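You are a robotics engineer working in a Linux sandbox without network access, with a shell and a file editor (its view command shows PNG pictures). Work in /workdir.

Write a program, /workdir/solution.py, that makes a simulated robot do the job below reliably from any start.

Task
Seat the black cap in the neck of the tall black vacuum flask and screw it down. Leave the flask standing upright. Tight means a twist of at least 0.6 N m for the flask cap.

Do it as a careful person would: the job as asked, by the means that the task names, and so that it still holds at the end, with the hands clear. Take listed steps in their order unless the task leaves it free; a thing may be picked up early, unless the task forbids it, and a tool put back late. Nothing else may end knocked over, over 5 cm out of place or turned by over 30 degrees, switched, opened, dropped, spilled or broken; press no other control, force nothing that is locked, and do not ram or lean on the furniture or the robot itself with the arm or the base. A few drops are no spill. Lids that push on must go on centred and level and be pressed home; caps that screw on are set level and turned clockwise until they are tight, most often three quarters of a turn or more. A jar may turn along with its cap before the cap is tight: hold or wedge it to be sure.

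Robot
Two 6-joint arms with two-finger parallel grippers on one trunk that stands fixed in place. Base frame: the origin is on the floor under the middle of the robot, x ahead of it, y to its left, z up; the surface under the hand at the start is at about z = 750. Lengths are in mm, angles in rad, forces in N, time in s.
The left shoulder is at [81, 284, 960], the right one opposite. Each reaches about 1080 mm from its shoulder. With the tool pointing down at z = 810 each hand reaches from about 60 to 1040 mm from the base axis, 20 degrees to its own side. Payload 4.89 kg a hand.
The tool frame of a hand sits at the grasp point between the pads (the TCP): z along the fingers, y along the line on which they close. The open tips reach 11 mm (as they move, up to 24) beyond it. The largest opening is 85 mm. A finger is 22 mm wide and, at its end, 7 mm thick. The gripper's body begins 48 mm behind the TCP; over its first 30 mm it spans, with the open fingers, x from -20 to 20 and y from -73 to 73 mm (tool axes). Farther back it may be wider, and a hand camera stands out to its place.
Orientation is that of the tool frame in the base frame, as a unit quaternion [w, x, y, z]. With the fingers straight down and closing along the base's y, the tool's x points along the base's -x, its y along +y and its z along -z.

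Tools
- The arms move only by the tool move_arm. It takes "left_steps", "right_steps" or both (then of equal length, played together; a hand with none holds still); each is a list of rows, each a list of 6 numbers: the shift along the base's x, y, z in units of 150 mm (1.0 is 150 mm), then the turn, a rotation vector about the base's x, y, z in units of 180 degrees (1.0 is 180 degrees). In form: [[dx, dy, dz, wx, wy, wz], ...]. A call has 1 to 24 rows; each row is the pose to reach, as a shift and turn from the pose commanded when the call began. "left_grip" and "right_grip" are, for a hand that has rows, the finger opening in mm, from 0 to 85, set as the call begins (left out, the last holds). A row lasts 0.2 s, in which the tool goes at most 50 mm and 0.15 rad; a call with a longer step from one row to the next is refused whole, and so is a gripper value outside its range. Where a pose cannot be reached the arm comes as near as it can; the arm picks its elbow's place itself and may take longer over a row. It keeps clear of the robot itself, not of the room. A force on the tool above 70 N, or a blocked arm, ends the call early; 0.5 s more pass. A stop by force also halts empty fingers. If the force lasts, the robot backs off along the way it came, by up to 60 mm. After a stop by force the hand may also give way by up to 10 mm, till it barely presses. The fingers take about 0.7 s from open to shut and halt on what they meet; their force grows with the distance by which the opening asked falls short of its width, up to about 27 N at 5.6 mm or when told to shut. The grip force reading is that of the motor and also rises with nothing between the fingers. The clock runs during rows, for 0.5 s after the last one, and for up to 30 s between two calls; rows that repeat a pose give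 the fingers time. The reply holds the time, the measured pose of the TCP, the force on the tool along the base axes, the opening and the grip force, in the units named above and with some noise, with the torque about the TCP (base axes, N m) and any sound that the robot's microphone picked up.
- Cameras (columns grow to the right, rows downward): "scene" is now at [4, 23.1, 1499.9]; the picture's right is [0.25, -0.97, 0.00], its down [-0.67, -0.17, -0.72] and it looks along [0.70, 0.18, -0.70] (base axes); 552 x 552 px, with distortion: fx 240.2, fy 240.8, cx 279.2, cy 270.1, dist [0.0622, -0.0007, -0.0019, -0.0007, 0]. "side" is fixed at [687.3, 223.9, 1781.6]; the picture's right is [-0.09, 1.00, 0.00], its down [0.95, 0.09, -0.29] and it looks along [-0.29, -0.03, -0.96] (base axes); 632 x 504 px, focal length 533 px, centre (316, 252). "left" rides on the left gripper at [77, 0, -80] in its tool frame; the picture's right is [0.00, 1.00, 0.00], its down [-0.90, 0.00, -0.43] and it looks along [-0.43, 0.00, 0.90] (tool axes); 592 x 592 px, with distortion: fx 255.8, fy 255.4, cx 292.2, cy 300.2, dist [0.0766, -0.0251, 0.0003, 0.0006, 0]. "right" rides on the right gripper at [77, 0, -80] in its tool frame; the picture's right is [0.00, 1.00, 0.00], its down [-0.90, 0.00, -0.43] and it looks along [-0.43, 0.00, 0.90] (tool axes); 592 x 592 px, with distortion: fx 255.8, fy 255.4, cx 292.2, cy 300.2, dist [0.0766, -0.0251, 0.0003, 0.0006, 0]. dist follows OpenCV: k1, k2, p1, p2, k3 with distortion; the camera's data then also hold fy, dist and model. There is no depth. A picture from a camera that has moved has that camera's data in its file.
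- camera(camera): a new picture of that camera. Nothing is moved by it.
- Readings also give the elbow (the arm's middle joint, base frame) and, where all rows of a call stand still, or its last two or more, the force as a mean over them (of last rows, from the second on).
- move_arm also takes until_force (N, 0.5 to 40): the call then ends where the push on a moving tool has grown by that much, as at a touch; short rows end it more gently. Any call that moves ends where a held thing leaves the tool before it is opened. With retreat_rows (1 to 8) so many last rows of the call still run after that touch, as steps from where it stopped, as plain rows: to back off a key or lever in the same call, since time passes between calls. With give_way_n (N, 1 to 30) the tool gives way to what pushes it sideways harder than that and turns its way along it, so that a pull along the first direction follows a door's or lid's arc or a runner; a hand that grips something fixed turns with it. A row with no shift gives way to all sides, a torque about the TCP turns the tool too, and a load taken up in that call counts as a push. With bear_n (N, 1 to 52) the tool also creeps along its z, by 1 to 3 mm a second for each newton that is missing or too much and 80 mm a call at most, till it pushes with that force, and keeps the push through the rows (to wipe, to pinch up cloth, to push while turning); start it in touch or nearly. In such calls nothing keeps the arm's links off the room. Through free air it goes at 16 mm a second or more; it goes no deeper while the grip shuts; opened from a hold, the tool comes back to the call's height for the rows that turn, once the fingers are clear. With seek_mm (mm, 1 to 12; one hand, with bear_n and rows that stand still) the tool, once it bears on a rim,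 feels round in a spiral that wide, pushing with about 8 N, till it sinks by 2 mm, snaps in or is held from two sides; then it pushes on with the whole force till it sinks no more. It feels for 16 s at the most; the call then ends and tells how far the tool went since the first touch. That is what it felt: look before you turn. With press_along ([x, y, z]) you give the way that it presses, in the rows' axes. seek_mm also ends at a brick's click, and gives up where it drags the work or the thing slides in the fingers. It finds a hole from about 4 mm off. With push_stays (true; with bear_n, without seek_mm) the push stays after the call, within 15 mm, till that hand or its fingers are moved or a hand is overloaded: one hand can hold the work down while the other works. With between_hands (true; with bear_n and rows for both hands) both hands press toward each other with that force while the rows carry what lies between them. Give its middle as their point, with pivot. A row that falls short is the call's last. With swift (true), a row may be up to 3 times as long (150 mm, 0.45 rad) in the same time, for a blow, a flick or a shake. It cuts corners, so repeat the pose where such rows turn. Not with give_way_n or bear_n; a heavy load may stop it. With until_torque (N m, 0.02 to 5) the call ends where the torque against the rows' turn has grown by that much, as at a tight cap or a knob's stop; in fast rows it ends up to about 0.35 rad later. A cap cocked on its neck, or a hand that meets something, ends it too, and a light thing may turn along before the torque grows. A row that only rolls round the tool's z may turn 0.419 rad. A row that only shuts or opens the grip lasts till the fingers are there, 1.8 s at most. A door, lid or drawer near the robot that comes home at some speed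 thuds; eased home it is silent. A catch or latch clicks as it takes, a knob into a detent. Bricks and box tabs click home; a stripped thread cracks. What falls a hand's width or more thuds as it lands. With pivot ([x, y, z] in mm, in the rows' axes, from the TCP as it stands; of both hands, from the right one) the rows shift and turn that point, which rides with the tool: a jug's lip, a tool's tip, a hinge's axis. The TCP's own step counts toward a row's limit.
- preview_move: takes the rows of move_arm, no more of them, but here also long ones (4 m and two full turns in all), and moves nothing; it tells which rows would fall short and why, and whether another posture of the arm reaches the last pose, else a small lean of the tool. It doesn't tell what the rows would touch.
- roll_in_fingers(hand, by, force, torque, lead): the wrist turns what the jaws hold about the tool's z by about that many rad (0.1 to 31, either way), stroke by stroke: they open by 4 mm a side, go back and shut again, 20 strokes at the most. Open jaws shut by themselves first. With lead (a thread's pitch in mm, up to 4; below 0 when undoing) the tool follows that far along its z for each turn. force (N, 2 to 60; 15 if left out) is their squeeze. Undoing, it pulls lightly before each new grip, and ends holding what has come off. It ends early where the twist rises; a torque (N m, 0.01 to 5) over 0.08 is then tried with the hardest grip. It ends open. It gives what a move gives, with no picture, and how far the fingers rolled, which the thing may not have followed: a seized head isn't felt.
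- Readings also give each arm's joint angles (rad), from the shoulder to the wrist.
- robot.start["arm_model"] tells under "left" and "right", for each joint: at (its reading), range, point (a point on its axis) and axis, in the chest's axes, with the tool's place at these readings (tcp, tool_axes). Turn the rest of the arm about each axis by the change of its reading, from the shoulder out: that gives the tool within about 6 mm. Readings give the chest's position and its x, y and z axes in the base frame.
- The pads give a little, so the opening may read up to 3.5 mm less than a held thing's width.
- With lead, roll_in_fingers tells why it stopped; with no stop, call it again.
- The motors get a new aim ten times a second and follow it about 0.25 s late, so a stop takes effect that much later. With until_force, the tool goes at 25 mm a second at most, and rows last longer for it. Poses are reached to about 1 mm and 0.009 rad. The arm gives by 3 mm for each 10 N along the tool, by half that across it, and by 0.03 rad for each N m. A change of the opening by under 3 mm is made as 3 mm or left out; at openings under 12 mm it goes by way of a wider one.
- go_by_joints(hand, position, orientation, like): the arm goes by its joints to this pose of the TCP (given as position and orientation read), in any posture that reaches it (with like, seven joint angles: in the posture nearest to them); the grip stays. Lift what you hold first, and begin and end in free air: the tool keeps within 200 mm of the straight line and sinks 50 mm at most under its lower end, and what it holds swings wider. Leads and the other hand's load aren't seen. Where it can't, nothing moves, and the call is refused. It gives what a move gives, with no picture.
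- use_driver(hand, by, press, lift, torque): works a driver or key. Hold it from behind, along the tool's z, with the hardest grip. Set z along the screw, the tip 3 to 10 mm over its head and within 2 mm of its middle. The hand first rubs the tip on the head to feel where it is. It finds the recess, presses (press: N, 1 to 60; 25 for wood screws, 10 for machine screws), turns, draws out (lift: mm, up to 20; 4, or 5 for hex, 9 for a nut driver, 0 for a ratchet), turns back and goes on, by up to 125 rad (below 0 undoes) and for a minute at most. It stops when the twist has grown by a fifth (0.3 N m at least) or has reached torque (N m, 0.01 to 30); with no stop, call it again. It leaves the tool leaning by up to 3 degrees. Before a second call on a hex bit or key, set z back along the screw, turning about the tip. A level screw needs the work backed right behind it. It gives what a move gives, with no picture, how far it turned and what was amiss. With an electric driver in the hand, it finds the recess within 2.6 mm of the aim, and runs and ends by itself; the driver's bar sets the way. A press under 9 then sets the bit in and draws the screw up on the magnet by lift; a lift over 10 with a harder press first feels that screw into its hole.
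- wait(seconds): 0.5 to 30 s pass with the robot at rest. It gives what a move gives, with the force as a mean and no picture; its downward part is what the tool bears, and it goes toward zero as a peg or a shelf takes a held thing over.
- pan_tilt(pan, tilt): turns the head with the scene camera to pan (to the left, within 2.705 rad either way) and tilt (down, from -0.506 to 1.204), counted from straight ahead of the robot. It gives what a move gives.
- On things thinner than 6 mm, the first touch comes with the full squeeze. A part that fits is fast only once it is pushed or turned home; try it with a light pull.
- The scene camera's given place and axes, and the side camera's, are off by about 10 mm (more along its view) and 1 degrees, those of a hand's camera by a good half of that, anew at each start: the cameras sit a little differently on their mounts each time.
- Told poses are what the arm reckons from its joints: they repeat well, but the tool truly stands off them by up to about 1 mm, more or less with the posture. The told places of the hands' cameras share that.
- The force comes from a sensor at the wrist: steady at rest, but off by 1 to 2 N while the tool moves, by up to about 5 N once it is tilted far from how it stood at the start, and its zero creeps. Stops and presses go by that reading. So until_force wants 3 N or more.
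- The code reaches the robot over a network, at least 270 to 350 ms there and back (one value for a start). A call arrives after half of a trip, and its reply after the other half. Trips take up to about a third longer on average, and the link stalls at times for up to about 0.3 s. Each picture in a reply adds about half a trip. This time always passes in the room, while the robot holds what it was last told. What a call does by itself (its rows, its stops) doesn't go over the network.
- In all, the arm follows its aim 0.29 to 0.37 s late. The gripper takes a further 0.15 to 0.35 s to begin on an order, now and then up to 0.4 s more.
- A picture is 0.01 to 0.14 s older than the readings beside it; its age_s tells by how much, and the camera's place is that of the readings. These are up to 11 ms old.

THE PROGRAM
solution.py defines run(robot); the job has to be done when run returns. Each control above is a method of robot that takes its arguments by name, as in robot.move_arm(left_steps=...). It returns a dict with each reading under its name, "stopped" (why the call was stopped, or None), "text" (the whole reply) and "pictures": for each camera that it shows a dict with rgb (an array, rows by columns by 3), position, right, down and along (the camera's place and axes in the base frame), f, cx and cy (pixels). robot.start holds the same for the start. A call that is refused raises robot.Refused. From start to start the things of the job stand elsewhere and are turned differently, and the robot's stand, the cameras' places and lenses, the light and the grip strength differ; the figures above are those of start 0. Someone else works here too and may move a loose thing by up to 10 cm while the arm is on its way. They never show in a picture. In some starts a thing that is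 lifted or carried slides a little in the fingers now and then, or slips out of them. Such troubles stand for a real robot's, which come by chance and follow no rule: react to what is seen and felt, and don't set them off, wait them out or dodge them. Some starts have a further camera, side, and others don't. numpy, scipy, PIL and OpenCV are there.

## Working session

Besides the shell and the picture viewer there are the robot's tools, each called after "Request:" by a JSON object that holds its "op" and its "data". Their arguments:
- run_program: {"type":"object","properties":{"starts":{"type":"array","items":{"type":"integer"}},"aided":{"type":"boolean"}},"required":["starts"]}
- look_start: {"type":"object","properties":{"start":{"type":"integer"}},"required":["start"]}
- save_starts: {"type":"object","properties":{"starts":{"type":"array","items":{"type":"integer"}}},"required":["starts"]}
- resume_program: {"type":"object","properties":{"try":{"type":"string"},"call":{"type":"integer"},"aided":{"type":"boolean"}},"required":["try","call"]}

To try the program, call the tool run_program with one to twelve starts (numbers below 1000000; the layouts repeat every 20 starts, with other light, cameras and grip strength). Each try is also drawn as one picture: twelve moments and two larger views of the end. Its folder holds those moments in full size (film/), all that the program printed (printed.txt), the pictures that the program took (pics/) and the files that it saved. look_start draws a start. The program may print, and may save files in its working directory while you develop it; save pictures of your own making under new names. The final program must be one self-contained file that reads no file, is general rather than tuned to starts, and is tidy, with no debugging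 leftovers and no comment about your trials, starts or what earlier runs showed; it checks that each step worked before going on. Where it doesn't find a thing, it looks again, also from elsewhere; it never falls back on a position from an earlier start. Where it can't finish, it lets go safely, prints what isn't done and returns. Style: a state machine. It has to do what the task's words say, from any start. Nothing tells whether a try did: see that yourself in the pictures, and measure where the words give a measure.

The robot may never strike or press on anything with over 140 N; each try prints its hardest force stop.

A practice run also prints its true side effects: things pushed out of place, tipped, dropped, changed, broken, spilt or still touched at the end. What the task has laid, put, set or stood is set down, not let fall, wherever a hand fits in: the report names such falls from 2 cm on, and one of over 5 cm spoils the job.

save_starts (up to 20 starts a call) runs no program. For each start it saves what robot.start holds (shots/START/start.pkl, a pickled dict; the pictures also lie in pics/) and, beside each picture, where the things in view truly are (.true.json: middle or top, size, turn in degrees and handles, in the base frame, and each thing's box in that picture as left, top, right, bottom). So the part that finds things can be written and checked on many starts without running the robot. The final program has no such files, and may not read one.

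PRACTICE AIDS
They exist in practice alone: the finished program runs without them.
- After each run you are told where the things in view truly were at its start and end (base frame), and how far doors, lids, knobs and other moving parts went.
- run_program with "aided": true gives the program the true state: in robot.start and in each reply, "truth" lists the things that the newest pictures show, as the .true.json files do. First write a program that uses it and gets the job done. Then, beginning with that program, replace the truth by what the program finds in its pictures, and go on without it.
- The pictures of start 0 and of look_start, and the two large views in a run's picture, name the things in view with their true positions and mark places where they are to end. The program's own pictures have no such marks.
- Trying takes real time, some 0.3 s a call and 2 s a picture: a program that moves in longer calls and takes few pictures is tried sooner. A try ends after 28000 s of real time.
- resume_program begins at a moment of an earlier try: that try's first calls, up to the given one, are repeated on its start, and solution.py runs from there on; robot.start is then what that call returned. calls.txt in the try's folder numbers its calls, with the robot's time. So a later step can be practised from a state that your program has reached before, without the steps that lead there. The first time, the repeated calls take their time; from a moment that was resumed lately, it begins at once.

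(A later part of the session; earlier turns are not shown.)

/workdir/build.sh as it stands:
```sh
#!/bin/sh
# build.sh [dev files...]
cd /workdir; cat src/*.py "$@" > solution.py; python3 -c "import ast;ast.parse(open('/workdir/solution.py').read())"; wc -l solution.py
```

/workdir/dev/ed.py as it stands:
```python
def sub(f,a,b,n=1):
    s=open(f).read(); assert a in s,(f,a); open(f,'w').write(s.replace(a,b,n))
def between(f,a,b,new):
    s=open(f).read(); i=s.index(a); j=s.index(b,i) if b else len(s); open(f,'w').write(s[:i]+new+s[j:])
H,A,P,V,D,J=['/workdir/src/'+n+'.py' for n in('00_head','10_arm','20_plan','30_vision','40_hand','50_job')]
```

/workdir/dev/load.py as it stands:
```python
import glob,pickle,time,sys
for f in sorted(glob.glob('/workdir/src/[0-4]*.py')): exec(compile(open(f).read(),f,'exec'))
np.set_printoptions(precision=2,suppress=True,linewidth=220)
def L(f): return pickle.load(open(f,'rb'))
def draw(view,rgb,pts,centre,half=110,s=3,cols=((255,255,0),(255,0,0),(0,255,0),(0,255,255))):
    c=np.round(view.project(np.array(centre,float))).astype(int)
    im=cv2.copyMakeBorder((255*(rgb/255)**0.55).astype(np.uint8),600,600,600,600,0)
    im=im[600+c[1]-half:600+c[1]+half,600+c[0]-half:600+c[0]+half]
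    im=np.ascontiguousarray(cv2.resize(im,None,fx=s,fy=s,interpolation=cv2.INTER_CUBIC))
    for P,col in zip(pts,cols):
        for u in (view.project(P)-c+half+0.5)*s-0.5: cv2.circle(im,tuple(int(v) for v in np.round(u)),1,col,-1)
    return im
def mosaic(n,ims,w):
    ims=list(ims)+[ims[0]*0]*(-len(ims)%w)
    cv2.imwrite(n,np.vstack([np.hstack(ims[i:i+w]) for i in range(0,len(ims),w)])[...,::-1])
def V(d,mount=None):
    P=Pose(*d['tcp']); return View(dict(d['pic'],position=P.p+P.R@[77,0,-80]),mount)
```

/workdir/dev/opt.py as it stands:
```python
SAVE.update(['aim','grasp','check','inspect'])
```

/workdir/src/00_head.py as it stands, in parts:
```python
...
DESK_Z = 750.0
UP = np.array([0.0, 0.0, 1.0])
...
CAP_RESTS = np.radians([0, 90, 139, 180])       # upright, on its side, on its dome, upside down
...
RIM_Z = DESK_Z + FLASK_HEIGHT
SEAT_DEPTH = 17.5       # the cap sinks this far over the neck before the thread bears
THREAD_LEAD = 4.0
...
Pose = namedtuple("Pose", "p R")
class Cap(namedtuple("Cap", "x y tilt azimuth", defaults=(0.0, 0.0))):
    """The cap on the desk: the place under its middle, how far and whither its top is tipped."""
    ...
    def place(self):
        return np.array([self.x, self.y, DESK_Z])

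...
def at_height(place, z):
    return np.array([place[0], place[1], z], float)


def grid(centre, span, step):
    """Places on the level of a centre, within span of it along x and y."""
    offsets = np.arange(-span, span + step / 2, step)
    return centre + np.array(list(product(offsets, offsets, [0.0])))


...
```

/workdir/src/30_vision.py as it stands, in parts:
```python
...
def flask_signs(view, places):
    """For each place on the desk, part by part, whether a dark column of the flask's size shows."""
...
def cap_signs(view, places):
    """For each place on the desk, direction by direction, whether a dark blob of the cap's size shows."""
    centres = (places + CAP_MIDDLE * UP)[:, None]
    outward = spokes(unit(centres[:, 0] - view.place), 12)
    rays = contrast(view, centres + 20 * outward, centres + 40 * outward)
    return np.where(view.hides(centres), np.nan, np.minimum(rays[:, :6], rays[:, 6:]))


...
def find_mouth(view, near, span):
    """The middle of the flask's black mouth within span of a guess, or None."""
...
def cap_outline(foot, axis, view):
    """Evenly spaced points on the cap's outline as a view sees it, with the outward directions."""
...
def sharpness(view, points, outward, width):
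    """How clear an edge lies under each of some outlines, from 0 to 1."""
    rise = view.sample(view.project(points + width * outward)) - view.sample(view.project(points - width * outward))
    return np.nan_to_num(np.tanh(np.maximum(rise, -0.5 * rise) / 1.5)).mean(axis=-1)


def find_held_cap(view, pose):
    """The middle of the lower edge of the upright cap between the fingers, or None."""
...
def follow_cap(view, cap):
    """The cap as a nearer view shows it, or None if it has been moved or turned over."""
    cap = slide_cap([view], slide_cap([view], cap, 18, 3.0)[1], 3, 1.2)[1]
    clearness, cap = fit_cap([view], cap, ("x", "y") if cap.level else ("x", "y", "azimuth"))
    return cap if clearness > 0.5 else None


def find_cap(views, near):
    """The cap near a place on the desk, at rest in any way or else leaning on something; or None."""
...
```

Request:
{"op": "run_program", "data": {"starts": [108,109,124,135], "aided": true}}

```text
start 108: the program crashed; ended at 95 s after 64 calls; force stops 0; side effects: none; picture: runs/024_start108/film.png
truly, at the start (base frame, mm): vacuum flask middle [704.0, -134.0, 897.0], turned -126.0 degrees; flask cap middle [450.0, 170.0, 773.0], turned 90.0 degrees
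truly, at the end (base frame, mm): vacuum flask middle [704.0, -134.0, 897.0], turned -126.0 degrees; flask cap middle [450.0, 170.0, 773.0], turned 90.0 degrees
truly, parts that move: laptop lid turns from 0 (shut) to 115 (open) degrees: 115.5 at the start, 115.5 to 115.5 on the way, 115.5 at the end
solution.py:99: RuntimeWarning: invalid value encountered in divide
  return vectors / norm(vectors, axis=-1, keepdims=True)
Traceback (most recent call last):
  File "solution.py", line 1349, in run
    LOG[0]=open('log.txt','w'); _run(robot)
                                ~~~~^^^^^^^
  File "solution.py", line 1306, in run
    state = state()
  File "solution.py", line 1342, in g
    try: return f(self)
                ~^^^^^^
  File "solution.py", line 1146, in grasp
    self.pick_up(LIFT)
    ~~~~~~~~~~~~^^^^^^
  File "solution.py", line 974, in pick_up
    mouth = find_mouth(turner.look(), self.flask, 120)
  File "solution.py", line 639, in find_mouth
    place = at_height(fit_outline([view], lambda trial, _: mouth_outline(trial), place[:2])[0], RIM_Z)
                      ~~~~~~~~~~~^^^^^^^^^^^^^^^^^^^^^^^^^^^^^^^^^^^^^^^^^^^^^^^^^^^^^^^^^^
  File "solution.py", line 572, in fit_outline
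    numbers = least_squares(residuals, numbers, loss="cauchy", f_scale=reach / 5, max_nfev=15).x
              ~~~~~~~~~~~~~^^^^^^^^^^^^^^^^^^^^^^^^^^^^^^^^^^^^^^^^^^^^^^^^^^^^^^^^^^^^^^^^^^^
ValueError: Residuals are not finite in the initial point.

start 109: the program ran to its end; ended at 297 s after 149 calls; force stops 0; side effects: none; picture: runs/024_start109/film.png
truly, at the start (base frame, mm): vacuum flask middle [525.0, -8.0, 897.0], turned 62.0 degrees; large notepad middle [550.0, 740.0, 1236.0], turned 174.0 degrees
truly, at the end (base frame, mm): vacuum flask middle [525.0, -9.0, 897.0], turned 53.0 degrees; flask cap middle [525.0, -9.0, 1046.0], turned -166.0 degrees
The cap turned by 355 degrees and bore 0.84 N m.
Done: the cap is screwed tight and the flask stands upright.
surv pinp cali insp assi gras aim seat hold scre rele chec 296.2 va [525.0, -9.0, 897.0] y53.0 t0 cap [525.0, -9.0, 1046.0] y-166.0 t0

start 124: the program ran to its end; ended at 285 s after 147 calls; force stops 0; side effects: none; picture: runs/024_start124/film.png
truly, at the start (base frame, mm): vacuum flask middle [448.0, -127.0, 897.0], turned 53.0 degrees
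truly, at the end (base frame, mm): vacuum flask middle [448.0, -126.0, 897.0], turned 49.0 degrees; flask cap middle [448.0, -126.0, 1046.0], turned -163.0 degrees
The cap turned by 353 degrees and bore 0.98 N m.
Done: the cap is screwed tight and the flask stands upright.
surv pinp cali insp assi gras aim seat hold scre rele chec 284.3 va [448.0, -126.0, 897.0] y49.0 t0 cap [448.0, -126.0, 1046.0] y-163.0 t0

start 135: the program ran to its end; ended at 320 s after 167 calls; force stops 0; side effects: none; picture: runs/024_start135/film.png
truly, at the start (base frame, mm): vacuum flask middle [521.0, -95.0, 897.0], turned 61.0 degrees; large notepad middle [600.0, 640.0, 1236.0], turned 174.0 degrees
truly, at the end (base frame, mm): vacuum flask middle [521.0, -95.0, 897.0], turned 59.0 degrees; flask cap middle [521.0, -95.0, 1046.0], turned -161.0 degrees
The cap turned by 352 degrees and bore 0.94 N m.
Done: the cap is screwed tight and the flask stands upright.
surv pinp cali insp assi gras aim seat hold scre rele chec 319.2 va [521.0, -95.0, 897.0] y59.0 t0 cap [521.0, -95.0, 1046.0] y-161.0 t0
```

View /workdir/runs/024_start108/film.png

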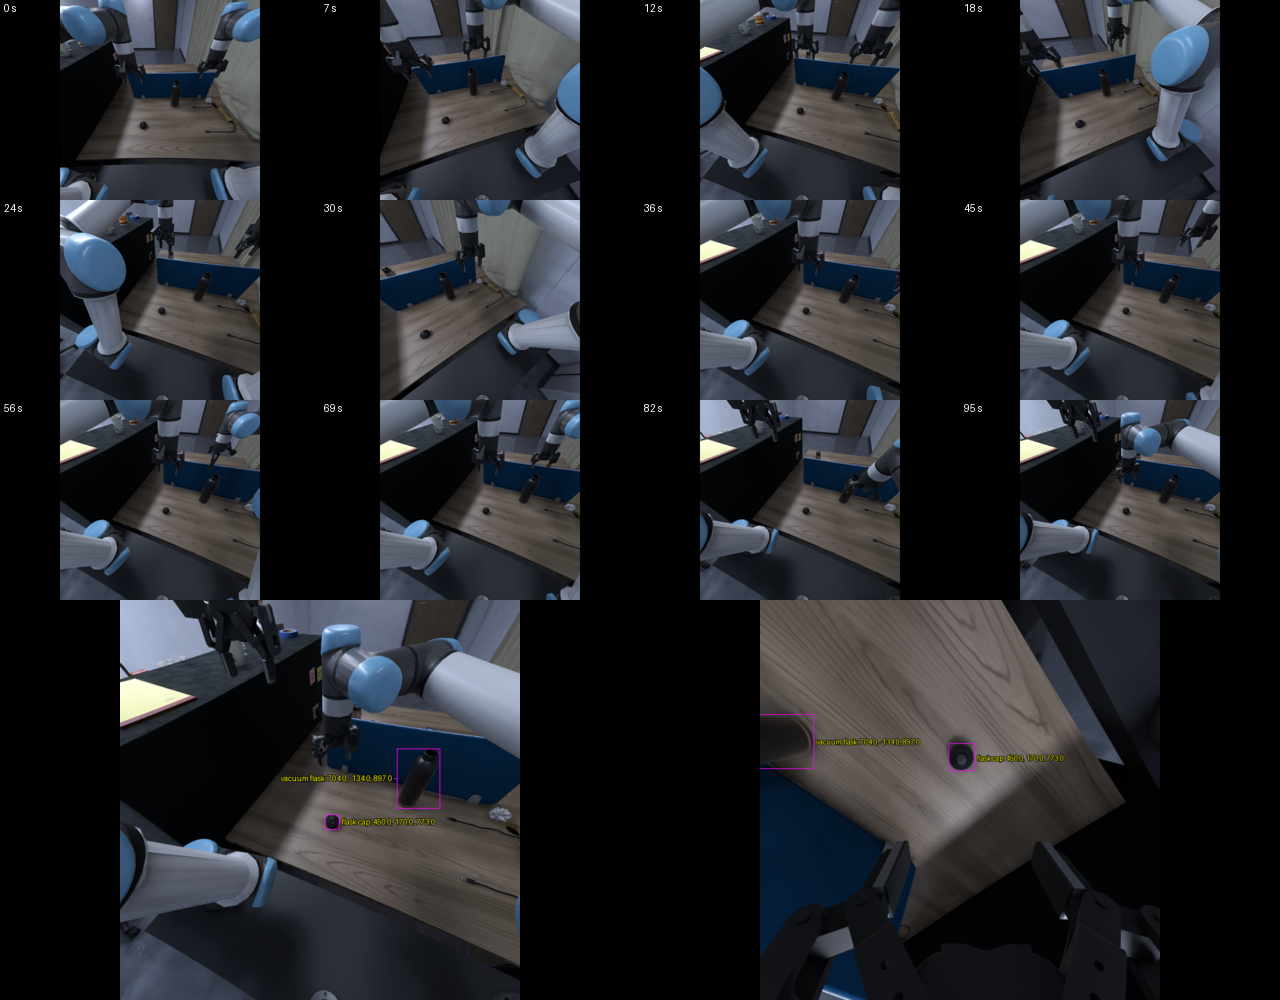

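```bash
cd /workdir && python3 - <<'E'
import sys; sys.path.insert(0,'dev')
from ed import *
sub(H,"return vectors / norm(vectors, axis=-1, keepdims=True)","return vectors / np.maximum(norm(vectors, axis=-1, keepdims=True), 1e-12)")
E
cat > dev/fuzz.py <<'E'
import sys,warnings,traceback
sys.path.insert(0,'/workdir/dev')
from load import *
warnings.simplefilter('error')
rng=np.random.default_rng(int(sys.argv[1]))
fs=[f for f in glob.glob('/workdir/runs/024*/*.pkl')]
ds=[L(f) for f in rng.choice(fs,12,replace=False)]; ds=[d for d in ds if d['tcp']]
bad={}
for k in range(int(sys.argv[2])):
    d=ds[k%len(ds)]; v=V(d); p=np.array([rng.uniform(200,1200),rng.uniform(-600,600),DESK_Z])
    tests={'mouth':lambda:find_mouth(v,p,25),'follow':lambda:follow_cap(v,Cap(*p[:2],rng.choice(CAP_RESTS),rng.uniform(0,6))),'capped':lambda:shows_capped_flask(v,at_height(p,RIM_Z))}
    if k%10==0: tests['cap']=lambda:find_cap([v],p); tests['held']=lambda:find_held_cap(v,Pose(*d['tcp']))
    for n,t in tests.items():
        try:
            r=t()
            if r is not None and r is not False and r is not np.False_: print(n,'FOUND',r if n!='held' else '',d['truth'].get('flask cap',{}).get('centre'),d['truth']['vacuum flask']['centre'])
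        except Exception as e:
            key=n+traceback.format_exc().splitlines()[-1]
            if key not in bad: print(n,traceback.format_exc()[-700:])
            bad[key]=bad.get(key,0)+1
print(bad)
E
python3 dev/fuzz.py 1 100 > /tmp/o1 2>&1 & python3 dev/fuzz.py 2 100; wait; cat /tmp/o1
```

```text
cap le>
    r=t()
  File "/workdir/dev/fuzz.py", line 12, in <lambda>
    if k%10==0: tests['cap']=lambda:find_cap([v],p); tests['held']=lambda:find_held_cap(v,Pose(*d['tcp']))
                                    ~~~~~~~~^^^^^^^
  File "/workdir/src/30_vision.py", line 253, in find_cap
    darkness = np.nanmean([cap_signs(view, cap.place[None]) for view in views])
    warnings.warn("Mean of empty slice", RuntimeWarning, stacklevel=2)
    ~~~~~~~~~~~~~^^^^^^^^^^^^^^^^^^^^^^^^^^^^^^^^^^^^^^^^^^^^^^^^^^^^^
RuntimeWarning: Mean of empty slice

capped FOUND True [700.0, 20.0, 773.0] [521.0, -95.0, 897.0]
{'capRuntimeWarning: Mean of empty slice': 6}
Exception ignored in: <_io.FileIO name=np.str_('/workdir/runs/024_start109/18_grasp_left.pkl') mode='rb' closefd=True>
Traceback (most recent call last):
  File "/workdir/dev/load.py", line 4, in L
    def L(f): return pickle.load(open(f,'rb'))
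ResourceWarning: unclosed file <_io.BufferedReader name=np.str_('/workdir/runs/024_start109/18_grasp_left.pkl')>
Exception ignored in: <_io.FileIO name=np.str_('/workdir/runs/024_start124/22_check_right.pkl') mode='rb' closefd=True>
Traceback (most recent call last):
  File "/workdir/dev/load.py", line 4, in L
    def L(f): return pickle.load(open(f,'rb'))
ResourceWarning: unclosed file <_io.BufferedReader name=np.str_('/workdir/runs/024_start124/22_check_right.pkl')>
Exception ignored in: <_io.FileIO name=np.str_('/workdir/runs/024_start135/19_grasp_left.pkl') mode='rb' closefd=True>
Traceback (most recent call last):
  File "/workdir/dev/load.py", line 4, in L
    def L(f): return pickle.load(open(f,'rb'))
ResourceWarning: unclosed file <_io.BufferedReader name=np.str_('/workdir/runs/024_start135/19_grasp_left.pkl')>
Exception ignored in: <_io.FileIO name=np.str_('/workdir/runs/024_start135/17_inspect_left.pkl') mode='rb' closefd=True>
Traceback (most recent call last):
  File "/workdir/dev/load.py", line 4, in L
    def L(f): return pickle.load(open(f,'rb'))
ResourceWarning: unclosed file <_io.BufferedReader name=np.str_('/workdir/runs/024_start135/17_inspect_left.pkl')>
Exception ignored in: <_io.FileIO name=np.str_('/workdir/runs/024_start135/15_inspect_left.pkl') mode='rb' closefd=True>
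Traceback (most recent call last):
  File "/workdir/dev/load.py", line 4, in L
    def L(f): return pickle.load(open(f,'rb'))
ResourceWarning: unclosed file <_io.BufferedReader name=np.str_('/workdir/runs/024_start135/15_inspect_left.pkl')>
Exception ignored in: <_io.FileIO name=np.str_('/workdir/runs/024_start124/17_inspect_right.pkl') mode='rb' closefd=True>
Traceback (most recent call last):
  File "/workdir/dev/load.py", line 4, in L
    def L(f): return pickle.load(open(f,'rb'))
ResourceWarning: unclosed file <_io.BufferedReader name=np.str_('/workdir/runs/024_start124/17_inspect_right.pkl')>
Exception ignored in: <_io.FileIO name=np.str_('/workdir/runs/024_start109/20_grasp_left.pkl') mode='rb' closefd=True>
Traceback (most recent call last):
  File "/workdir/dev/load.py", line 4, in L
    def L(f): return pickle.load(open(f,'rb'))
ResourceWarning: unclosed file <_io.BufferedReader name=np.str_('/workdir/runs/024_start109/20_grasp_left.pkl')>
Exception ignored in: <_io.FileIO name=np.str_('/workdir/runs/024_start109/17_inspect_left.pkl') mode='rb' closefd=True>
Traceback (most recent call last):
  File "/workdir/dev/load.py", line 4, in L
    def L(f): return pickle.load(open(f,'rb'))
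ResourceWarning: unclosed file <_io.BufferedReader name=np.str_('/workdir/runs/024_start109/17_inspect_left.pkl')>
Exception ignored in: <_io.FileIO name=np.str_('/workdir/runs/024_start124/16_inspect_right.pkl') mode='rb' closefd=True>
Traceback (most recent call last):
  File "/workdir/dev/load.py", line 4, in L
    def L(f): return pickle.load(open(f,'rb'))
ResourceWarning: unclosed file <_io.BufferedReader name=np.str_('/workdir/runs/024_start124/16_inspect_right.pkl')>
Exception ignored in: <_io.FileIO name=np.str_('/workdir/runs/024_start124/20_grasp_right.pkl') mode='rb' closefd=True>
Traceback (most recent call last):
  File "/workdir/dev/load.py", line 4, in L
    def L(f): return pickle.load(open(f,'rb'))
ResourceWarning: unclosed file <_io.BufferedReader name=np.str_('/workdir/runs/024_start124/20_grasp_right.pkl')>
Exception ignored in: <_io.FileIO name=np.str_('/workdir/runs/024_start135/20_grasp_left.pkl') mode='rb' closefd=True>
Traceback (most recent call last):
  File "/workdir/dev/load.py", line 4, in L
    def L(f): return pickle.load(open(f,'rb'))
ResourceWarning: unclosed file <_io.BufferedReader name=np.str_('/workdir/runs/024_start135/20_grasp_left.pkl')>
Exception ignored in: <_io.FileIO name=np.str_('/workdir/runs/024_start108/33_inspect_right.pkl') mode='rb' closefd=True>
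Traceback (most recent call last):
  File "/workdir/dev/load.py", line 4, in L
    def L(f): return pickle.load(open(f,'rb'))
ResourceWarning: unclosed file <_io.BufferedReader name=np.str_('/workdir/runs/024_start108/33_inspect_right.pkl')>
cap le>
    r=t()
  File "/workdir/dev/fuzz.py", line 12, in <lambda>
    if k%10==0: tests['cap']=lambda:find_cap([v],p); tests['held']=lambda:find_held_cap(v,Pose(*d['tcp']))
                                    ~~~~~~~~^^^^^^^
  File "/workdir/src/30_vision.py", line 253, in find_cap
    darkness = np.nanmean([cap_signs(view, cap.place[None]) for view in views])
    warnings.warn("Mean of empty slice", RuntimeWarning, stacklevel=2)
    ~~~~~~~~~~~~~^^^^^^^^^^^^^^^^^^^^^^^^^^^^^^^^^^^^^^^^^^^^^^^^^^^^^
RuntimeWarning: Mean of empty slice

{'capRuntimeWarning: Mean of empty slice': 5}Exception ignored in: <_io.FileIO name=np.str_('/workdir/runs/024_start135/21_aim_left.pkl') mode='rb' closefd=True>
Traceback (most recent call last):
  File "/workdir/dev/load.py", line 4, in L
    def L(f): return pickle.load(open(f,'rb'))
ResourceWarning: unclosed file <_io.BufferedReader name=np.str_('/workdir/runs/024_start135/21_aim_left.pkl')>
Exception ignored in: <_io.FileIO name=np.str_('/workdir/runs/024_start124/21_aim_right.pkl') mode='rb' closefd=True>
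Traceback (most recent call last):
  File "/workdir/dev/load.py", line 4, in L
    def L(f): return pickle.load(open(f,'rb'))
ResourceWarning: unclosed file <_io.BufferedReader name=np.str_('/workdir/runs/024_start124/21_aim_right.pkl')>
Exception ignored in: <_io.FileIO name=np.str_('/workdir/runs/024_start135/15_inspect_left.pkl') mode='rb' closefd=True>
Traceback (most recent call last):
  File "/workdir/dev/load.py", line 4, in L
    def L(f): return pickle.load(open(f,'rb'))
ResourceWarning: unclosed file <_io.BufferedReader name=np.str_('/workdir/runs/024_start135/15_inspect_left.pkl')>
Exception ignored in: <_io.FileIO name=np.str_('/workdir/runs/024_start108/35_inspect_right.pkl') mode='rb' closefd=True>
Traceback (most recent call last):
  File "/workdir/dev/load.py", line 4, in L
    def L(f): return pickle.load(open(f,'rb'))
ResourceWarning: unclosed file <_io.BufferedReader name=np.str_('/workdir/runs/024_start108/35_inspect_right.pkl')>
Exception ignored in: <_io.FileIO name=np.str_('/workdir/runs/024_start109/20_grasp_left.pkl') mode='rb' closefd=True>
Traceback (most recent call last):
  File "/workdir/dev/load.py", line 4, in L
    def L(f): return pickle.load(open(f,'rb'))
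ResourceWarning: unclosed file <_io.BufferedReader name=np.str_('/workdir/runs/024_start109/20_grasp_left.pkl')>
Exception ignored in: <_io.FileIO name=np.str_('/workdir/runs/024_start124/15_inspect_right.pkl') mode='rb' closefd=True>
Traceback (most recent call last):
  File "/workdir/dev/load.py", line 4, in L
    def L(f): return pickle.load(open(f,'rb'))
ResourceWarning: unclosed file <_io.BufferedReader name=np.str_('/workdir/runs/024_start124/15_inspect_right.pkl')>
Exception ignored in: <_io.FileIO name=np.str_('/workdir/runs/024_start109/16_inspect_left.pkl') mode='rb' closefd=True>
Traceback (most recent call last):
  File "/workdir/dev/load.py", line 4, in L
    def L(f): return pickle.load(open(f,'rb'))
ResourceWarning: unclosed file <_io.BufferedReader name=np.str_('/workdir/runs/024_start109/16_inspect_left.pkl')>
Exception ignored in: <_io.FileIO name=np.str_('/workdir/runs/024_start124/17_inspect_right.pkl') mode='rb' closefd=True>
Traceback (most recent call last):
  File "/workdir/dev/load.py", line 4, in L
    def L(f): return pickle.load(open(f,'rb'))
ResourceWarning: unclosed file <_io.BufferedReader name=np.str_('/workdir/runs/024_start124/17_inspect_right.pkl')>
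Exception ignored in: <_io.FileIO name=np.str_('/workdir/runs/024_start124/20_grasp_right.pkl') mode='rb' closefd=True>
Traceback (most recent call last):
  File "/workdir/dev/load.py", line 4, in L
    def L(f): return pickle.load(open(f,'rb'))
ResourceWarning: unclosed file <_io.BufferedReader name=np.str_('/workdir/runs/024_start124/20_grasp_right.pkl')>
Exception ignored in: <_io.FileIO name=np.str_('/workdir/runs/024_start135/16_inspect_left.pkl') mode='rb' closefd=True>
Traceback (most recent call last):
  File "/workdir/dev/load.py", line 4, in L
    def L(f): return pickle.load(open(f,'rb'))
ResourceWarning: unclosed file <_io.BufferedReader name=np.str_('/workdir/runs/024_start135/16_inspect_left.pkl')>
Exception ignored in: <_io.FileIO name=np.str_('/workdir/runs/024_start109/21_aim_left.pkl') mode='rb' closefd=True>
Traceback (most recent call last):
  File "/workdir/dev/load.py", line 4, in L
    def L(f): return pickle.load(open(f,'rb'))
ResourceWarning: unclosed file <_io.BufferedReader name=np.str_('/workdir/runs/024_start109/21_aim_left.pkl')>
Exception ignored in: <_io.FileIO name=np.str_('/workdir/runs/024_start135/18_grasp_left.pkl') mode='rb' closefd=True>
Traceback (most recent call last):
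  File "/workdir/dev/load.py", line 4, in L
    def L(f): return pickle.load(open(f,'rb'))
ResourceWarning: unclosed file <_io.BufferedReader name=np.str_('/workdir/runs/024_start135/18_grasp_left.pkl')>
```

```bash
cd /workdir && sed -i "s/warnings.simplefilter('error')/warnings.simplefilter('error',RuntimeWarning)/" dev/fuzz.py && cat > /tmp/t1.py <<'E'
import sys
sys.path.insert(0,'/workdir/dev')
from load import *
ims=[]
for f in sorted(glob.glob('/workdir/runs/024*/*check*.pkl')):
    d=L(f); v=V(d,d['mount']); fl=d['flask']
    pts,out=cap_outline(fl-(SEAT_DEPTH+THREAD_LEAD)*UP,UP,v)
    sh=grid(np.zeros(3),8,1)[:,None]
    s=sharpness(v,pts+sh,out,1.2); 
    print(f[-32:],'%.2f'%s.max(),sh[s.argmax()],'median %.2f'%np.median(s),np.round(flask_signs(v,at_height(fl,DESK_Z)[None]),2))
    ims.append(draw(v,d['pic']['rgb'],[pts],fl,100,2))
mosaic('/tmp/m.png',ims,3)
E
python3 /tmp/t1.py
```

```text
s/024_start109/22_check_left.pkl 0.57 [[0. 1. 0.]] median 0.34 [[nan nan nan nan nan nan nan nan]]
s/024_start109/23_check_left.pkl 0.63 [[0. 0. 0.]] median 0.31 [[nan nan nan nan nan nan nan nan]]
/024_start124/22_check_right.pkl 0.50 [[-5.  1.  0.]] median 0.28 [[nan nan nan nan nan nan nan nan]]
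/024_start124/23_check_right.pkl 0.64 [[0. 1. 0.]] median 0.29 [[nan nan nan nan nan nan nan nan]]
s/024_start135/22_check_left.pkl 0.65 [[2. 4. 0.]] median 0.36 [[nan nan nan nan nan nan nan nan]]
s/024_start135/23_check_left.pkl 0.64 [[0. 0. 0.]] median 0.28 [[nan nan nan nan nan nan nan nan]]
```

View /tmp/m.png

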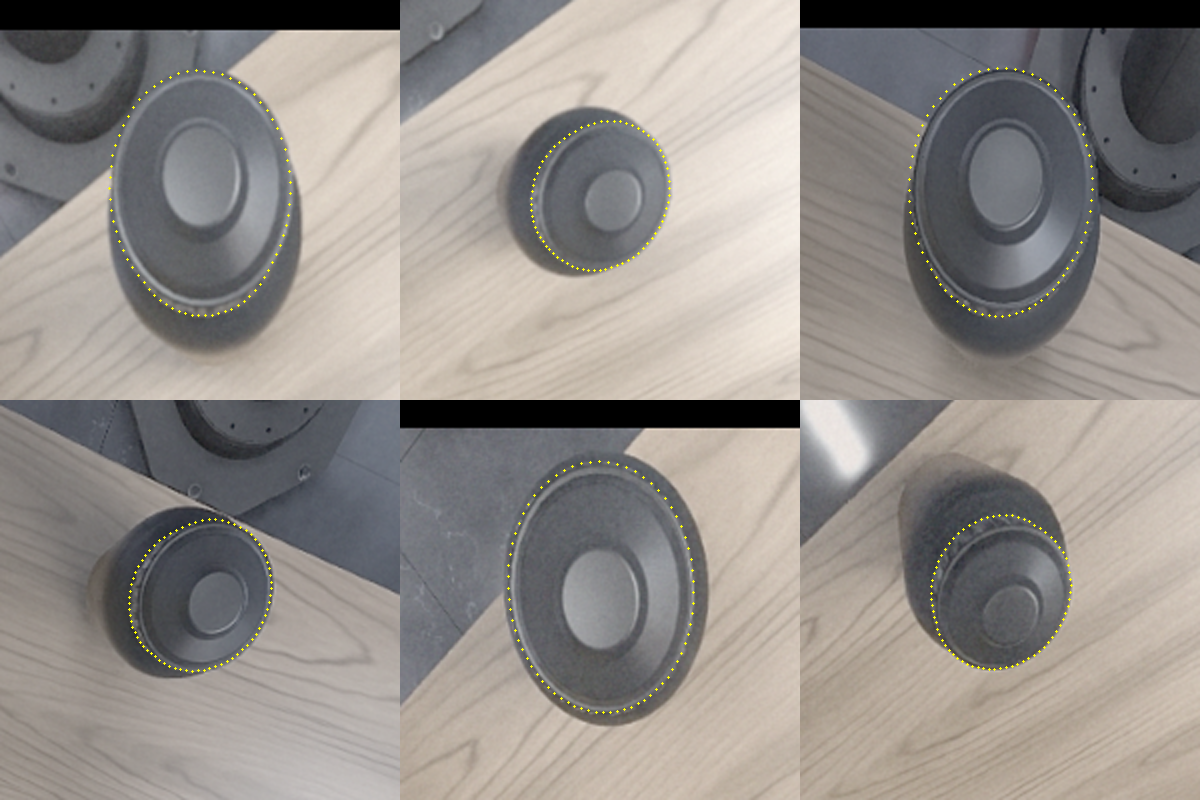

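```bash
cd /workdir && python3 - <<'E'
import sys; sys.path.insert(0,'dev')
from ed import *
sub(H,"CHECK_VIEWS = [(0, (130, 0, 150)), (0, (70, 60, 190))]","CHECK_VIEWS = [(0, (30, 90, 170)), (0, (-40, 0, 170))]")
sub(V,"clearness > 0.3 and find_mouth","clearness > 0.42 and find_mouth")
sub(V,'''    darkness = np.nanmean([cap_signs(view, cap.place[None]) for view in views])
    return cap if clearness > 0.5 and darkness > 0.2 else None''','''    signs = [cap_signs(view, cap.place[None]) for view in views]
    return cap if clearness > 0.5 and np.nanmean(signs) > 0.2 else None''')
E
./build.sh dev/harness.py dev/opt.py
```

```text
1351 solution.py
```

Request:
{"op": "run_program", "data": {"starts": [108,110,111,112,113,114,116,117,118,119,121,123], "aided": true}}

```text
start 108: the program ran to its end; ended at 363 s after 202 calls; force stops 0; side effects: none; picture: runs/025_start108/film.png
truly, at the start (base frame, mm): vacuum flask middle [704.0, -134.0, 897.0], turned -126.0 degrees; flask cap middle [450.0, 170.0, 773.0], turned 90.0 degrees
truly, at the end (base frame, mm): vacuum flask middle [704.0, -133.0, 897.0], turned -137.0 degrees; flask cap middle [704.0, -133.0, 1046.0], turned 176.0 degrees
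truly, parts that move: laptop lid turns from 0 (shut) to 115 (open) degrees: 115.5 at the start, 115.5 to 115.5 on the way, 115.5 at the end
The cap turned by 359 degrees and bore 0.88 N m.
Done: the cap is screwed tight and the flask stands upright.
surv swee pinp cali insp assi gras aim seat hold scre rele chec 362.1 va [704.0, -133.0, 897.0] y-137.0 t0 cap [704.0, -133.0, 1046.0] y176.0 t0

start 110: the program ran to its end; ended at 295 s after 149 calls; force stops 0; side effects: none; picture: runs/025_start110/film.png
truly, at the start (base frame, mm): vacuum flask middle [609.0, 4.0, 897.0], turned 165.0 degrees
truly, at the end (base frame, mm): vacuum flask middle [609.0, 4.0, 897.0], turned 160.0 degrees; flask cap middle [609.0, 4.0, 1046.0], turned -124.0 degrees
The cap turned by 351 degrees and bore 0.81 N m.
Done: the cap is screwed tight and the flask stands upright.
surv pinp cali insp assi gras aim seat hold scre rele chec 294.5 va [609.0, 4.0, 897.0] y160.0 t0 cap [609.0, 4.0, 1046.0] y-124.0 t0

start 111: the program ran to its end; ended at 307 s after 154 calls; force stops 0; side effects: none; picture: runs/025_start111/film.png
truly, at the start (base frame, mm): vacuum flask middle [399.0, -130.0, 897.0], turned 77.0 degrees
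truly, at the end (base frame, mm): vacuum flask middle [398.0, -130.0, 897.0], turned 78.0 degrees; flask cap middle [398.0, -130.0, 1046.0], turned -151.0 degrees
The cap turned by 346 degrees and bore 0.80 N m.
Done: the cap is screwed tight and the flask stands upright.
surv pinp cali insp assi gras aim seat hold scre rele chec 306.1 va [398.0, -130.0, 897.0] y78.0 t0 cap [398.0, -130.0, 1046.0] y-151.0 t0

start 112: the program ran to its end; ended at 344 s after 182 calls; force stops 0; side effects: none; picture: runs/025_start112/film.png
truly, at the start (base frame, mm): vacuum flask middle [791.0, 100.0, 897.0], turned -113.0 degrees; large notepad middle [500.0, 790.0, 1236.0], turned 174.0 degrees
truly, at the end (base frame, mm): vacuum flask middle [792.0, 102.0, 897.0], turned -130.0 degrees; flask cap middle [792.0, 102.0, 1046.0], turned -161.0 degrees
The cap turned by 367 degrees and bore 0.83 N m.
Not sure: the cap was tightened, but the flask is not seen standing with it.
surv pinp cali insp assi gras aim seat hold scre rele chec 343.8 va [792.0, 102.0, 897.0] y-130.0 t0 cap [792.0, 102.0, 1046.0] y-161.0 t0

start 113: the program ran to its end; ended at 324 s after 163 calls; force stops 0; side effects: none; picture: runs/025_start113/film.png
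truly, at the start (base frame, mm): vacuum flask middle [781.0, -88.0, 897.0], turned -157.0 degrees
truly, at the end (base frame, mm): vacuum flask middle [780.0, -88.0, 897.0], turned -159.0 degrees; flask cap middle [780.0, -88.0, 1046.0], turned -165.0 degrees
truly, parts that move: laptop lid turns from 0 (shut) to 115 (open) degrees: 115.5 at the start, 115.5 to 115.5 on the way, 115.5 at the end
The cap turned by 351 degrees and bore 0.89 N m.
Not sure: the cap was tightened, but the flask is not seen standing with it.
surv pinp cali insp assi gras aim seat hold scre rele chec 323.6 va [780.0, -88.0, 897.0] y-159.0 t0 cap [780.0, -88.0, 1046.0] y-165.0 t0

start 114: the program ran to its end; ended at 298 s after 147 calls; force stops 0; side effects: none; picture: runs/025_start114/film.png
truly, at the start (base frame, mm): vacuum flask middle [685.0, -319.0, 897.0], turned 29.0 degrees
truly, at the end (base frame, mm): vacuum flask middle [686.0, -318.0, 897.0], turned 25.0 degrees; flask cap middle [686.0, -318.0, 1046.0], turned -180.0 degrees
The cap turned by 351 degrees and bore 0.81 N m.
Done: the cap is screwed tight and the flask stands upright.
surv pinp cali insp assi gras aim seat hold scre rele chec 297.2 va [686.0, -318.0, 897.0] y25.0 t0 cap [686.0, -318.0, 1046.0] y-180.0 t0

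start 116: the program ran to its end; ended at 315 s after 168 calls; force stops 0; side effects: none; picture: runs/025_start116/film.png
truly, at the start (base frame, mm): vacuum flask middle [778.0, -189.0, 897.0], turned 80.0 degrees
truly, at the end (base frame, mm): vacuum flask middle [779.0, -189.0, 897.0], turned 68.0 degrees; flask cap middle [779.0, -189.0, 1046.0], turned 179.0 degrees
The cap turned by 362 degrees and bore 0.85 N m.
Not sure: the cap was tightened, but the flask is not seen standing with it.
surv pinp cali insp assi gras aim seat hold scre rele chec 314.4 va [779.0, -189.0, 897.0] y68.0 t0 cap [779.0, -189.0, 1046.0] y179.0 t0

start 117: the program ran to its end; ended at 374 s after 198 calls; force stops 0; side effects: none; picture: runs/025_start117/film.png
truly, at the start (base frame, mm): vacuum flask middle [856.0, -104.0, 897.0], turned 0.0 degrees
truly, at the end (base frame, mm): vacuum flask middle [855.0, -104.0, 897.0], turned -12.0 degrees; flask cap middle [855.0, -104.0, 1046.0], turned 133.0 degrees
truly, parts that move: laptop lid turns from 0 (shut) to 115 (open) degrees: 115.5 at the start, 115.5 to 115.5 on the way, 115.5 at the end
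The cap turned by 360 degrees and bore 0.84 N m.
Not sure: the cap was tightened, but the flask is not seen standing with it.
surv pinp cali insp assi gras aim seat hold scre rele chec 373.5 va [855.0, -104.0, 897.0] y-12.0 t0 cap [855.0, -104.0, 1046.0] y133.0 t0

start 118: the program ran to its end; ended at 287 s after 144 calls; force stops 0; side effects: none; picture: runs/025_start118/film.png
truly, at the start (base frame, mm): vacuum flask middle [589.0, -13.0, 897.0], turned 177.0 degrees; flask cap middle [650.0, 170.0, 773.0], turned 90.0 degrees
truly, at the end (base frame, mm): vacuum flask middle [589.0, -14.0, 897.0], turned 177.0 degrees; flask cap middle [589.0, -14.0, 1046.0], turned -158.0 degrees
The cap turned by 349 degrees and bore 0.80 N m.
Done: the cap is screwed tight and the flask stands upright.
surv pinp cali insp assi gras aim seat hold scre rele chec 286.5 va [589.0, -14.0, 897.0] y177.0 t0 cap [589.0, -14.0, 1046.0] y-158.0 t0

start 119: the program ran to its end; ended at 275 s after 133 calls; force stops 0; side effects: none; picture: runs/025_start119/film.png
truly, at the start (base frame, mm): vacuum flask middle [553.0, -147.0, 897.0], turned -27.0 degrees; wide lead plug middle [600.0, -419.0, 754.0], turned 90.0 degrees; flask cap middle [650.0, 120.0, 773.0], turned 90.0 degrees
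truly, at the end (base frame, mm): vacuum flask middle [553.0, -147.0, 897.0], turned -27.0 degrees; flask cap middle [553.0, -147.0, 1046.0], turned -164.0 degrees
The cap turned by 348 degrees and bore 0.87 N m.
Done: the cap is screwed tight and the flask stands upright.
surv pinp cali insp assi gras aim seat hold scre rele chec 274.5 va [553.0, -147.0, 897.0] y-27.0 t0 cap [553.0, -147.0, 1046.0] y-164.0 t0

start 121: the program ran to its end; ended at 430 s after 140 calls; force stops 0; side effects: none; picture: runs/025_start121/film.png
truly, at the start (base frame, mm): vacuum flask middle [439.0, 17.0, 897.0], turned -32.0 degrees; flask cap middle [550.0, 170.0, 773.0], turned 90.0 degrees
truly, at the end (base frame, mm): vacuum flask middle [440.0, 17.0, 897.0], turned -32.0 degrees; flask cap middle [440.0, 17.0, 1050.0], turned -170.0 degrees
hold: there is no clear way for the right hand
hold: there is no clear way for the right hand
hold: there is no clear way for the right hand
hold: there is no clear way for the right hand
hold: there is no clear way for the right hand
hold: there is no clear way for the right hand
hold: there is no clear way for the right hand
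hold: there is no clear way for the right hand
hold: there is no clear way for the right hand
hold: there is no clear way for the right hand
hold: there is no clear way for the right hand
hold: there is no clear way for the right hand
Not done: the cap sits on the flask but is not tight.
surv pinp cali insp assi gras aim seat hold reco reta hold reco reta hold reco reta hold reco reta hold reco reta hold reco reta hold reco reta hold reco reta hold reco reta hold reco reta hold reco reta hold reco reta give 430.1 va [440.0, 17.0, 897.0] y-32.0 t0 cap [440.0, 17.0, 1050.0] y-170.0 t0

start 123: the program ran to its end; ended at 289 s after 143 calls; force stops 0; side effects: none; picture: runs/025_start123/film.png
truly, at the start (base frame, mm): vacuum flask middle [472.0, -5.0, 897.0], turned 69.0 degrees
truly, at the end (base frame, mm): vacuum flask middle [472.0, -5.0, 897.0], turned 70.0 degrees; flask cap middle [472.0, -5.0, 1046.0], turned -156.0 degrees
The cap turned by 348 degrees and bore 0.84 N m.
Done: the cap is screwed tight and the flask stands upright.
surv pinp cali insp assi gras aim seat hold scre rele chec 288.3 va [472.0, -5.0, 897.0] y70.0 t0 cap [472.0, -5.0, 1046.0] y-156.0 t0
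```

```bash
cd /workdir; grep -n "STATE\|cpu" runs/025_start121/log.txt | cut -c1-220 | sed -n '9,22p'; grep -n " move r" runs/025_start121/log.txt | cut -c1-100; cat > /tmp/t1.py <<'E'
import sys
sys.path.insert(0,'/workdir/dev')
from load import *
ims=[]
for f in sorted(glob.glob('/workdir/runs/025*/*check*.pkl')):
    d=L(f); v=V(d,d['mount']); fl=d['flask']
    pts,out=cap_outline(fl-(SEAT_DEPTH+THREAD_LEAD)*UP,UP,v)
    sh=grid(np.zeros(3),8,1)[:,None]
    s=sharpness(v,pts+sh,out,1.2); 
    print(f[-27:],'%.2f'%s.max(),sh[s.argmax()],'median %.2f'%np.median(s))
    ims.append(draw(v,d['pic']['rgb'],[pts],fl,75,1))
mosaic('/tmp/m.png',ims,8)
E
python3 /tmp/t1.py
```

```text
41:STATE assign_hands va [439.0, 17.0, 897.0] y-32.0 t0 cap [550.0, 170.0, 773.0] y90.0 t0
42:  cpu 1.0 flask [ 438.75   16.87 1045.  ] cap [552.1  166.74   0.     0.  ] leads [(552, 166)] off None lean 0.0 left None turned 0.0
43:STATE grasp va [439.0, 17.0, 897.0] y-32.0 t0 cap [550.0, 170.0, 773.0] y90.0 t0
55:  cpu 0.9 flask [ 438.75   16.87 1045.  ] cap [550.77 169.44   0.     0.  ] leads [(552, 166)] off None lean 0.0 left None turned 0.0
56:STATE aim va [439.0, 17.0, 897.0] y-32.0 t0 cap [551.0, 170.0, 1117.0] y90.0 t0
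59:  cpu 0.9 flask [ 438.8    16.65 1045.  ] cap [550.77 169.44   0.     0.  ] leads [(552, 166)] off [ -0.21  -0.32 -23.73] lean 0.0 left [  25.68   87.25   87.25 -152.75] turned 0.0
60:STATE seat va [439.0, 17.0, 897.0] y-32.0 t0 cap [442.0, 66.0, 1116.0] y-170.0 t0
69:  cpu 0.0 flask [ 439.09   16.88 1045.  ] cap [550.77 169.44   0.     0.  ] leads [(552, 166)] off [ -0.21  -0.32 -23.73] lean 0.0 left [  25.68   87.25   87.25 -152.75] turned 0.0
70:STATE hold va [440.0, 17.0, 897.0] y-32.0 t0 cap [439.0, 17.0, 1050.0] y-170.0 t0
72:  cpu 7.8 flask [ 439.09   16.88 1045.  ] cap [550.77 169.44   0.     0.  ] leads [(552, 166)] off [ -0.21  -0.32 -23.73] lean 0.0 left [  25.68   87.25   87.25 -152.75] turned 0.0
73:STATE recover va [440.0, 17.0, 897.0] y-32.0 t0 cap [439.0, 17.0, 1050.0] y-170.0 t0
78:  cpu 0.0 flask [ 439.09   16.88 1045.  ] cap [550.77 169.44   0.     0.  ] leads [(552, 166)] off [ -0.21  -0.32 -23.73] lean 0.0 left [  25.68   87.25   87.25 -152.75] turned 0.0
79:STATE retake va [440.0, 17.0, 897.0] y-32.0 t0 cap [440.0, 17.0, 1050.0] y-170.0 t0
83:  cpu 0.0 flask [ 439.09   16.88 1045.  ] cap [550.77 169.44   0.     0.  ] leads [(552, 166)] off [ -0.21  -0.32 -23.73] lean 0.0 left [  25.68   87.25   87.25 -152.75] turned 0.0
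10:     7.3 move r n7 [299.7, -119.8, 1359.5] w85.1 g0.1 F[0.3, 0.2, 0.1] T[-0.02, 0.06, -0.01] 
15:    13.5 move r n5 [299.9, -189.7, 1440.0] w85.1 g0.0 F[0.1, 0.1, -0.2] T[-0.02, 0.02, -0.01] 
start108/40_check_right.pkl 0.50 [[0. 1. 0.]] median 0.24
start108/41_check_right.pkl 0.22 [[4. 1. 0.]] median 0.16
_start110/22_check_left.pkl 0.61 [[ 1. -1.  0.]] median 0.26
_start110/23_check_left.pkl 0.59 [[ 2. -2.  0.]] median 0.26
start111/22_check_right.pkl 0.59 [[0. 1. 0.]] median 0.26
start111/23_check_right.pkl 0.58 [[1. 1. 0.]] median 0.24
_start112/22_check_left.pkl 0.28 [[ 4. -1.  0.]] median 0.20
_start112/23_check_left.pkl 0.35 [[ 1. -2.  0.]] median 0.20
start113/22_check_right.pkl 0.34 [[ 0. -2.  0.]] median 0.20
start113/23_check_right.pkl 0.26 [[ 1. -5.  0.]] median 0.14
start114/22_check_right.pkl 0.61 [[0. 1. 0.]] median 0.27
start114/23_check_right.pkl 0.56 [[1. 0. 0.]] median 0.25
start116/22_check_right.pkl 0.42 [[-1.  0.  0.]] median 0.22
start116/23_check_right.pkl 0.29 [[ 1. -1.  0.]] median 0.19
start117/22_check_right.pkl 0.29 [[-3.  1.  0.]] median 0.19
start117/23_check_right.pkl 0.23 [[1. 1. 0.]] median 0.15
_start118/22_check_left.pkl 0.62 [[1. 0. 0.]] median 0.28
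_start118/23_check_left.pkl 0.60 [[ 1. -1.  0.]] median 0.28
_start119/22_check_left.pkl 0.61 [[2. 0. 0.]] median 0.27
_start119/23_check_left.pkl 0.59 [[ 2. -1.  0.]] median 0.26
_start123/22_check_left.pkl 0.61 [[ 1. -2.  0.]] median 0.28
_start123/23_check_left.pkl 0.58 [[ 3. -3.  0.]] median 0.29
```

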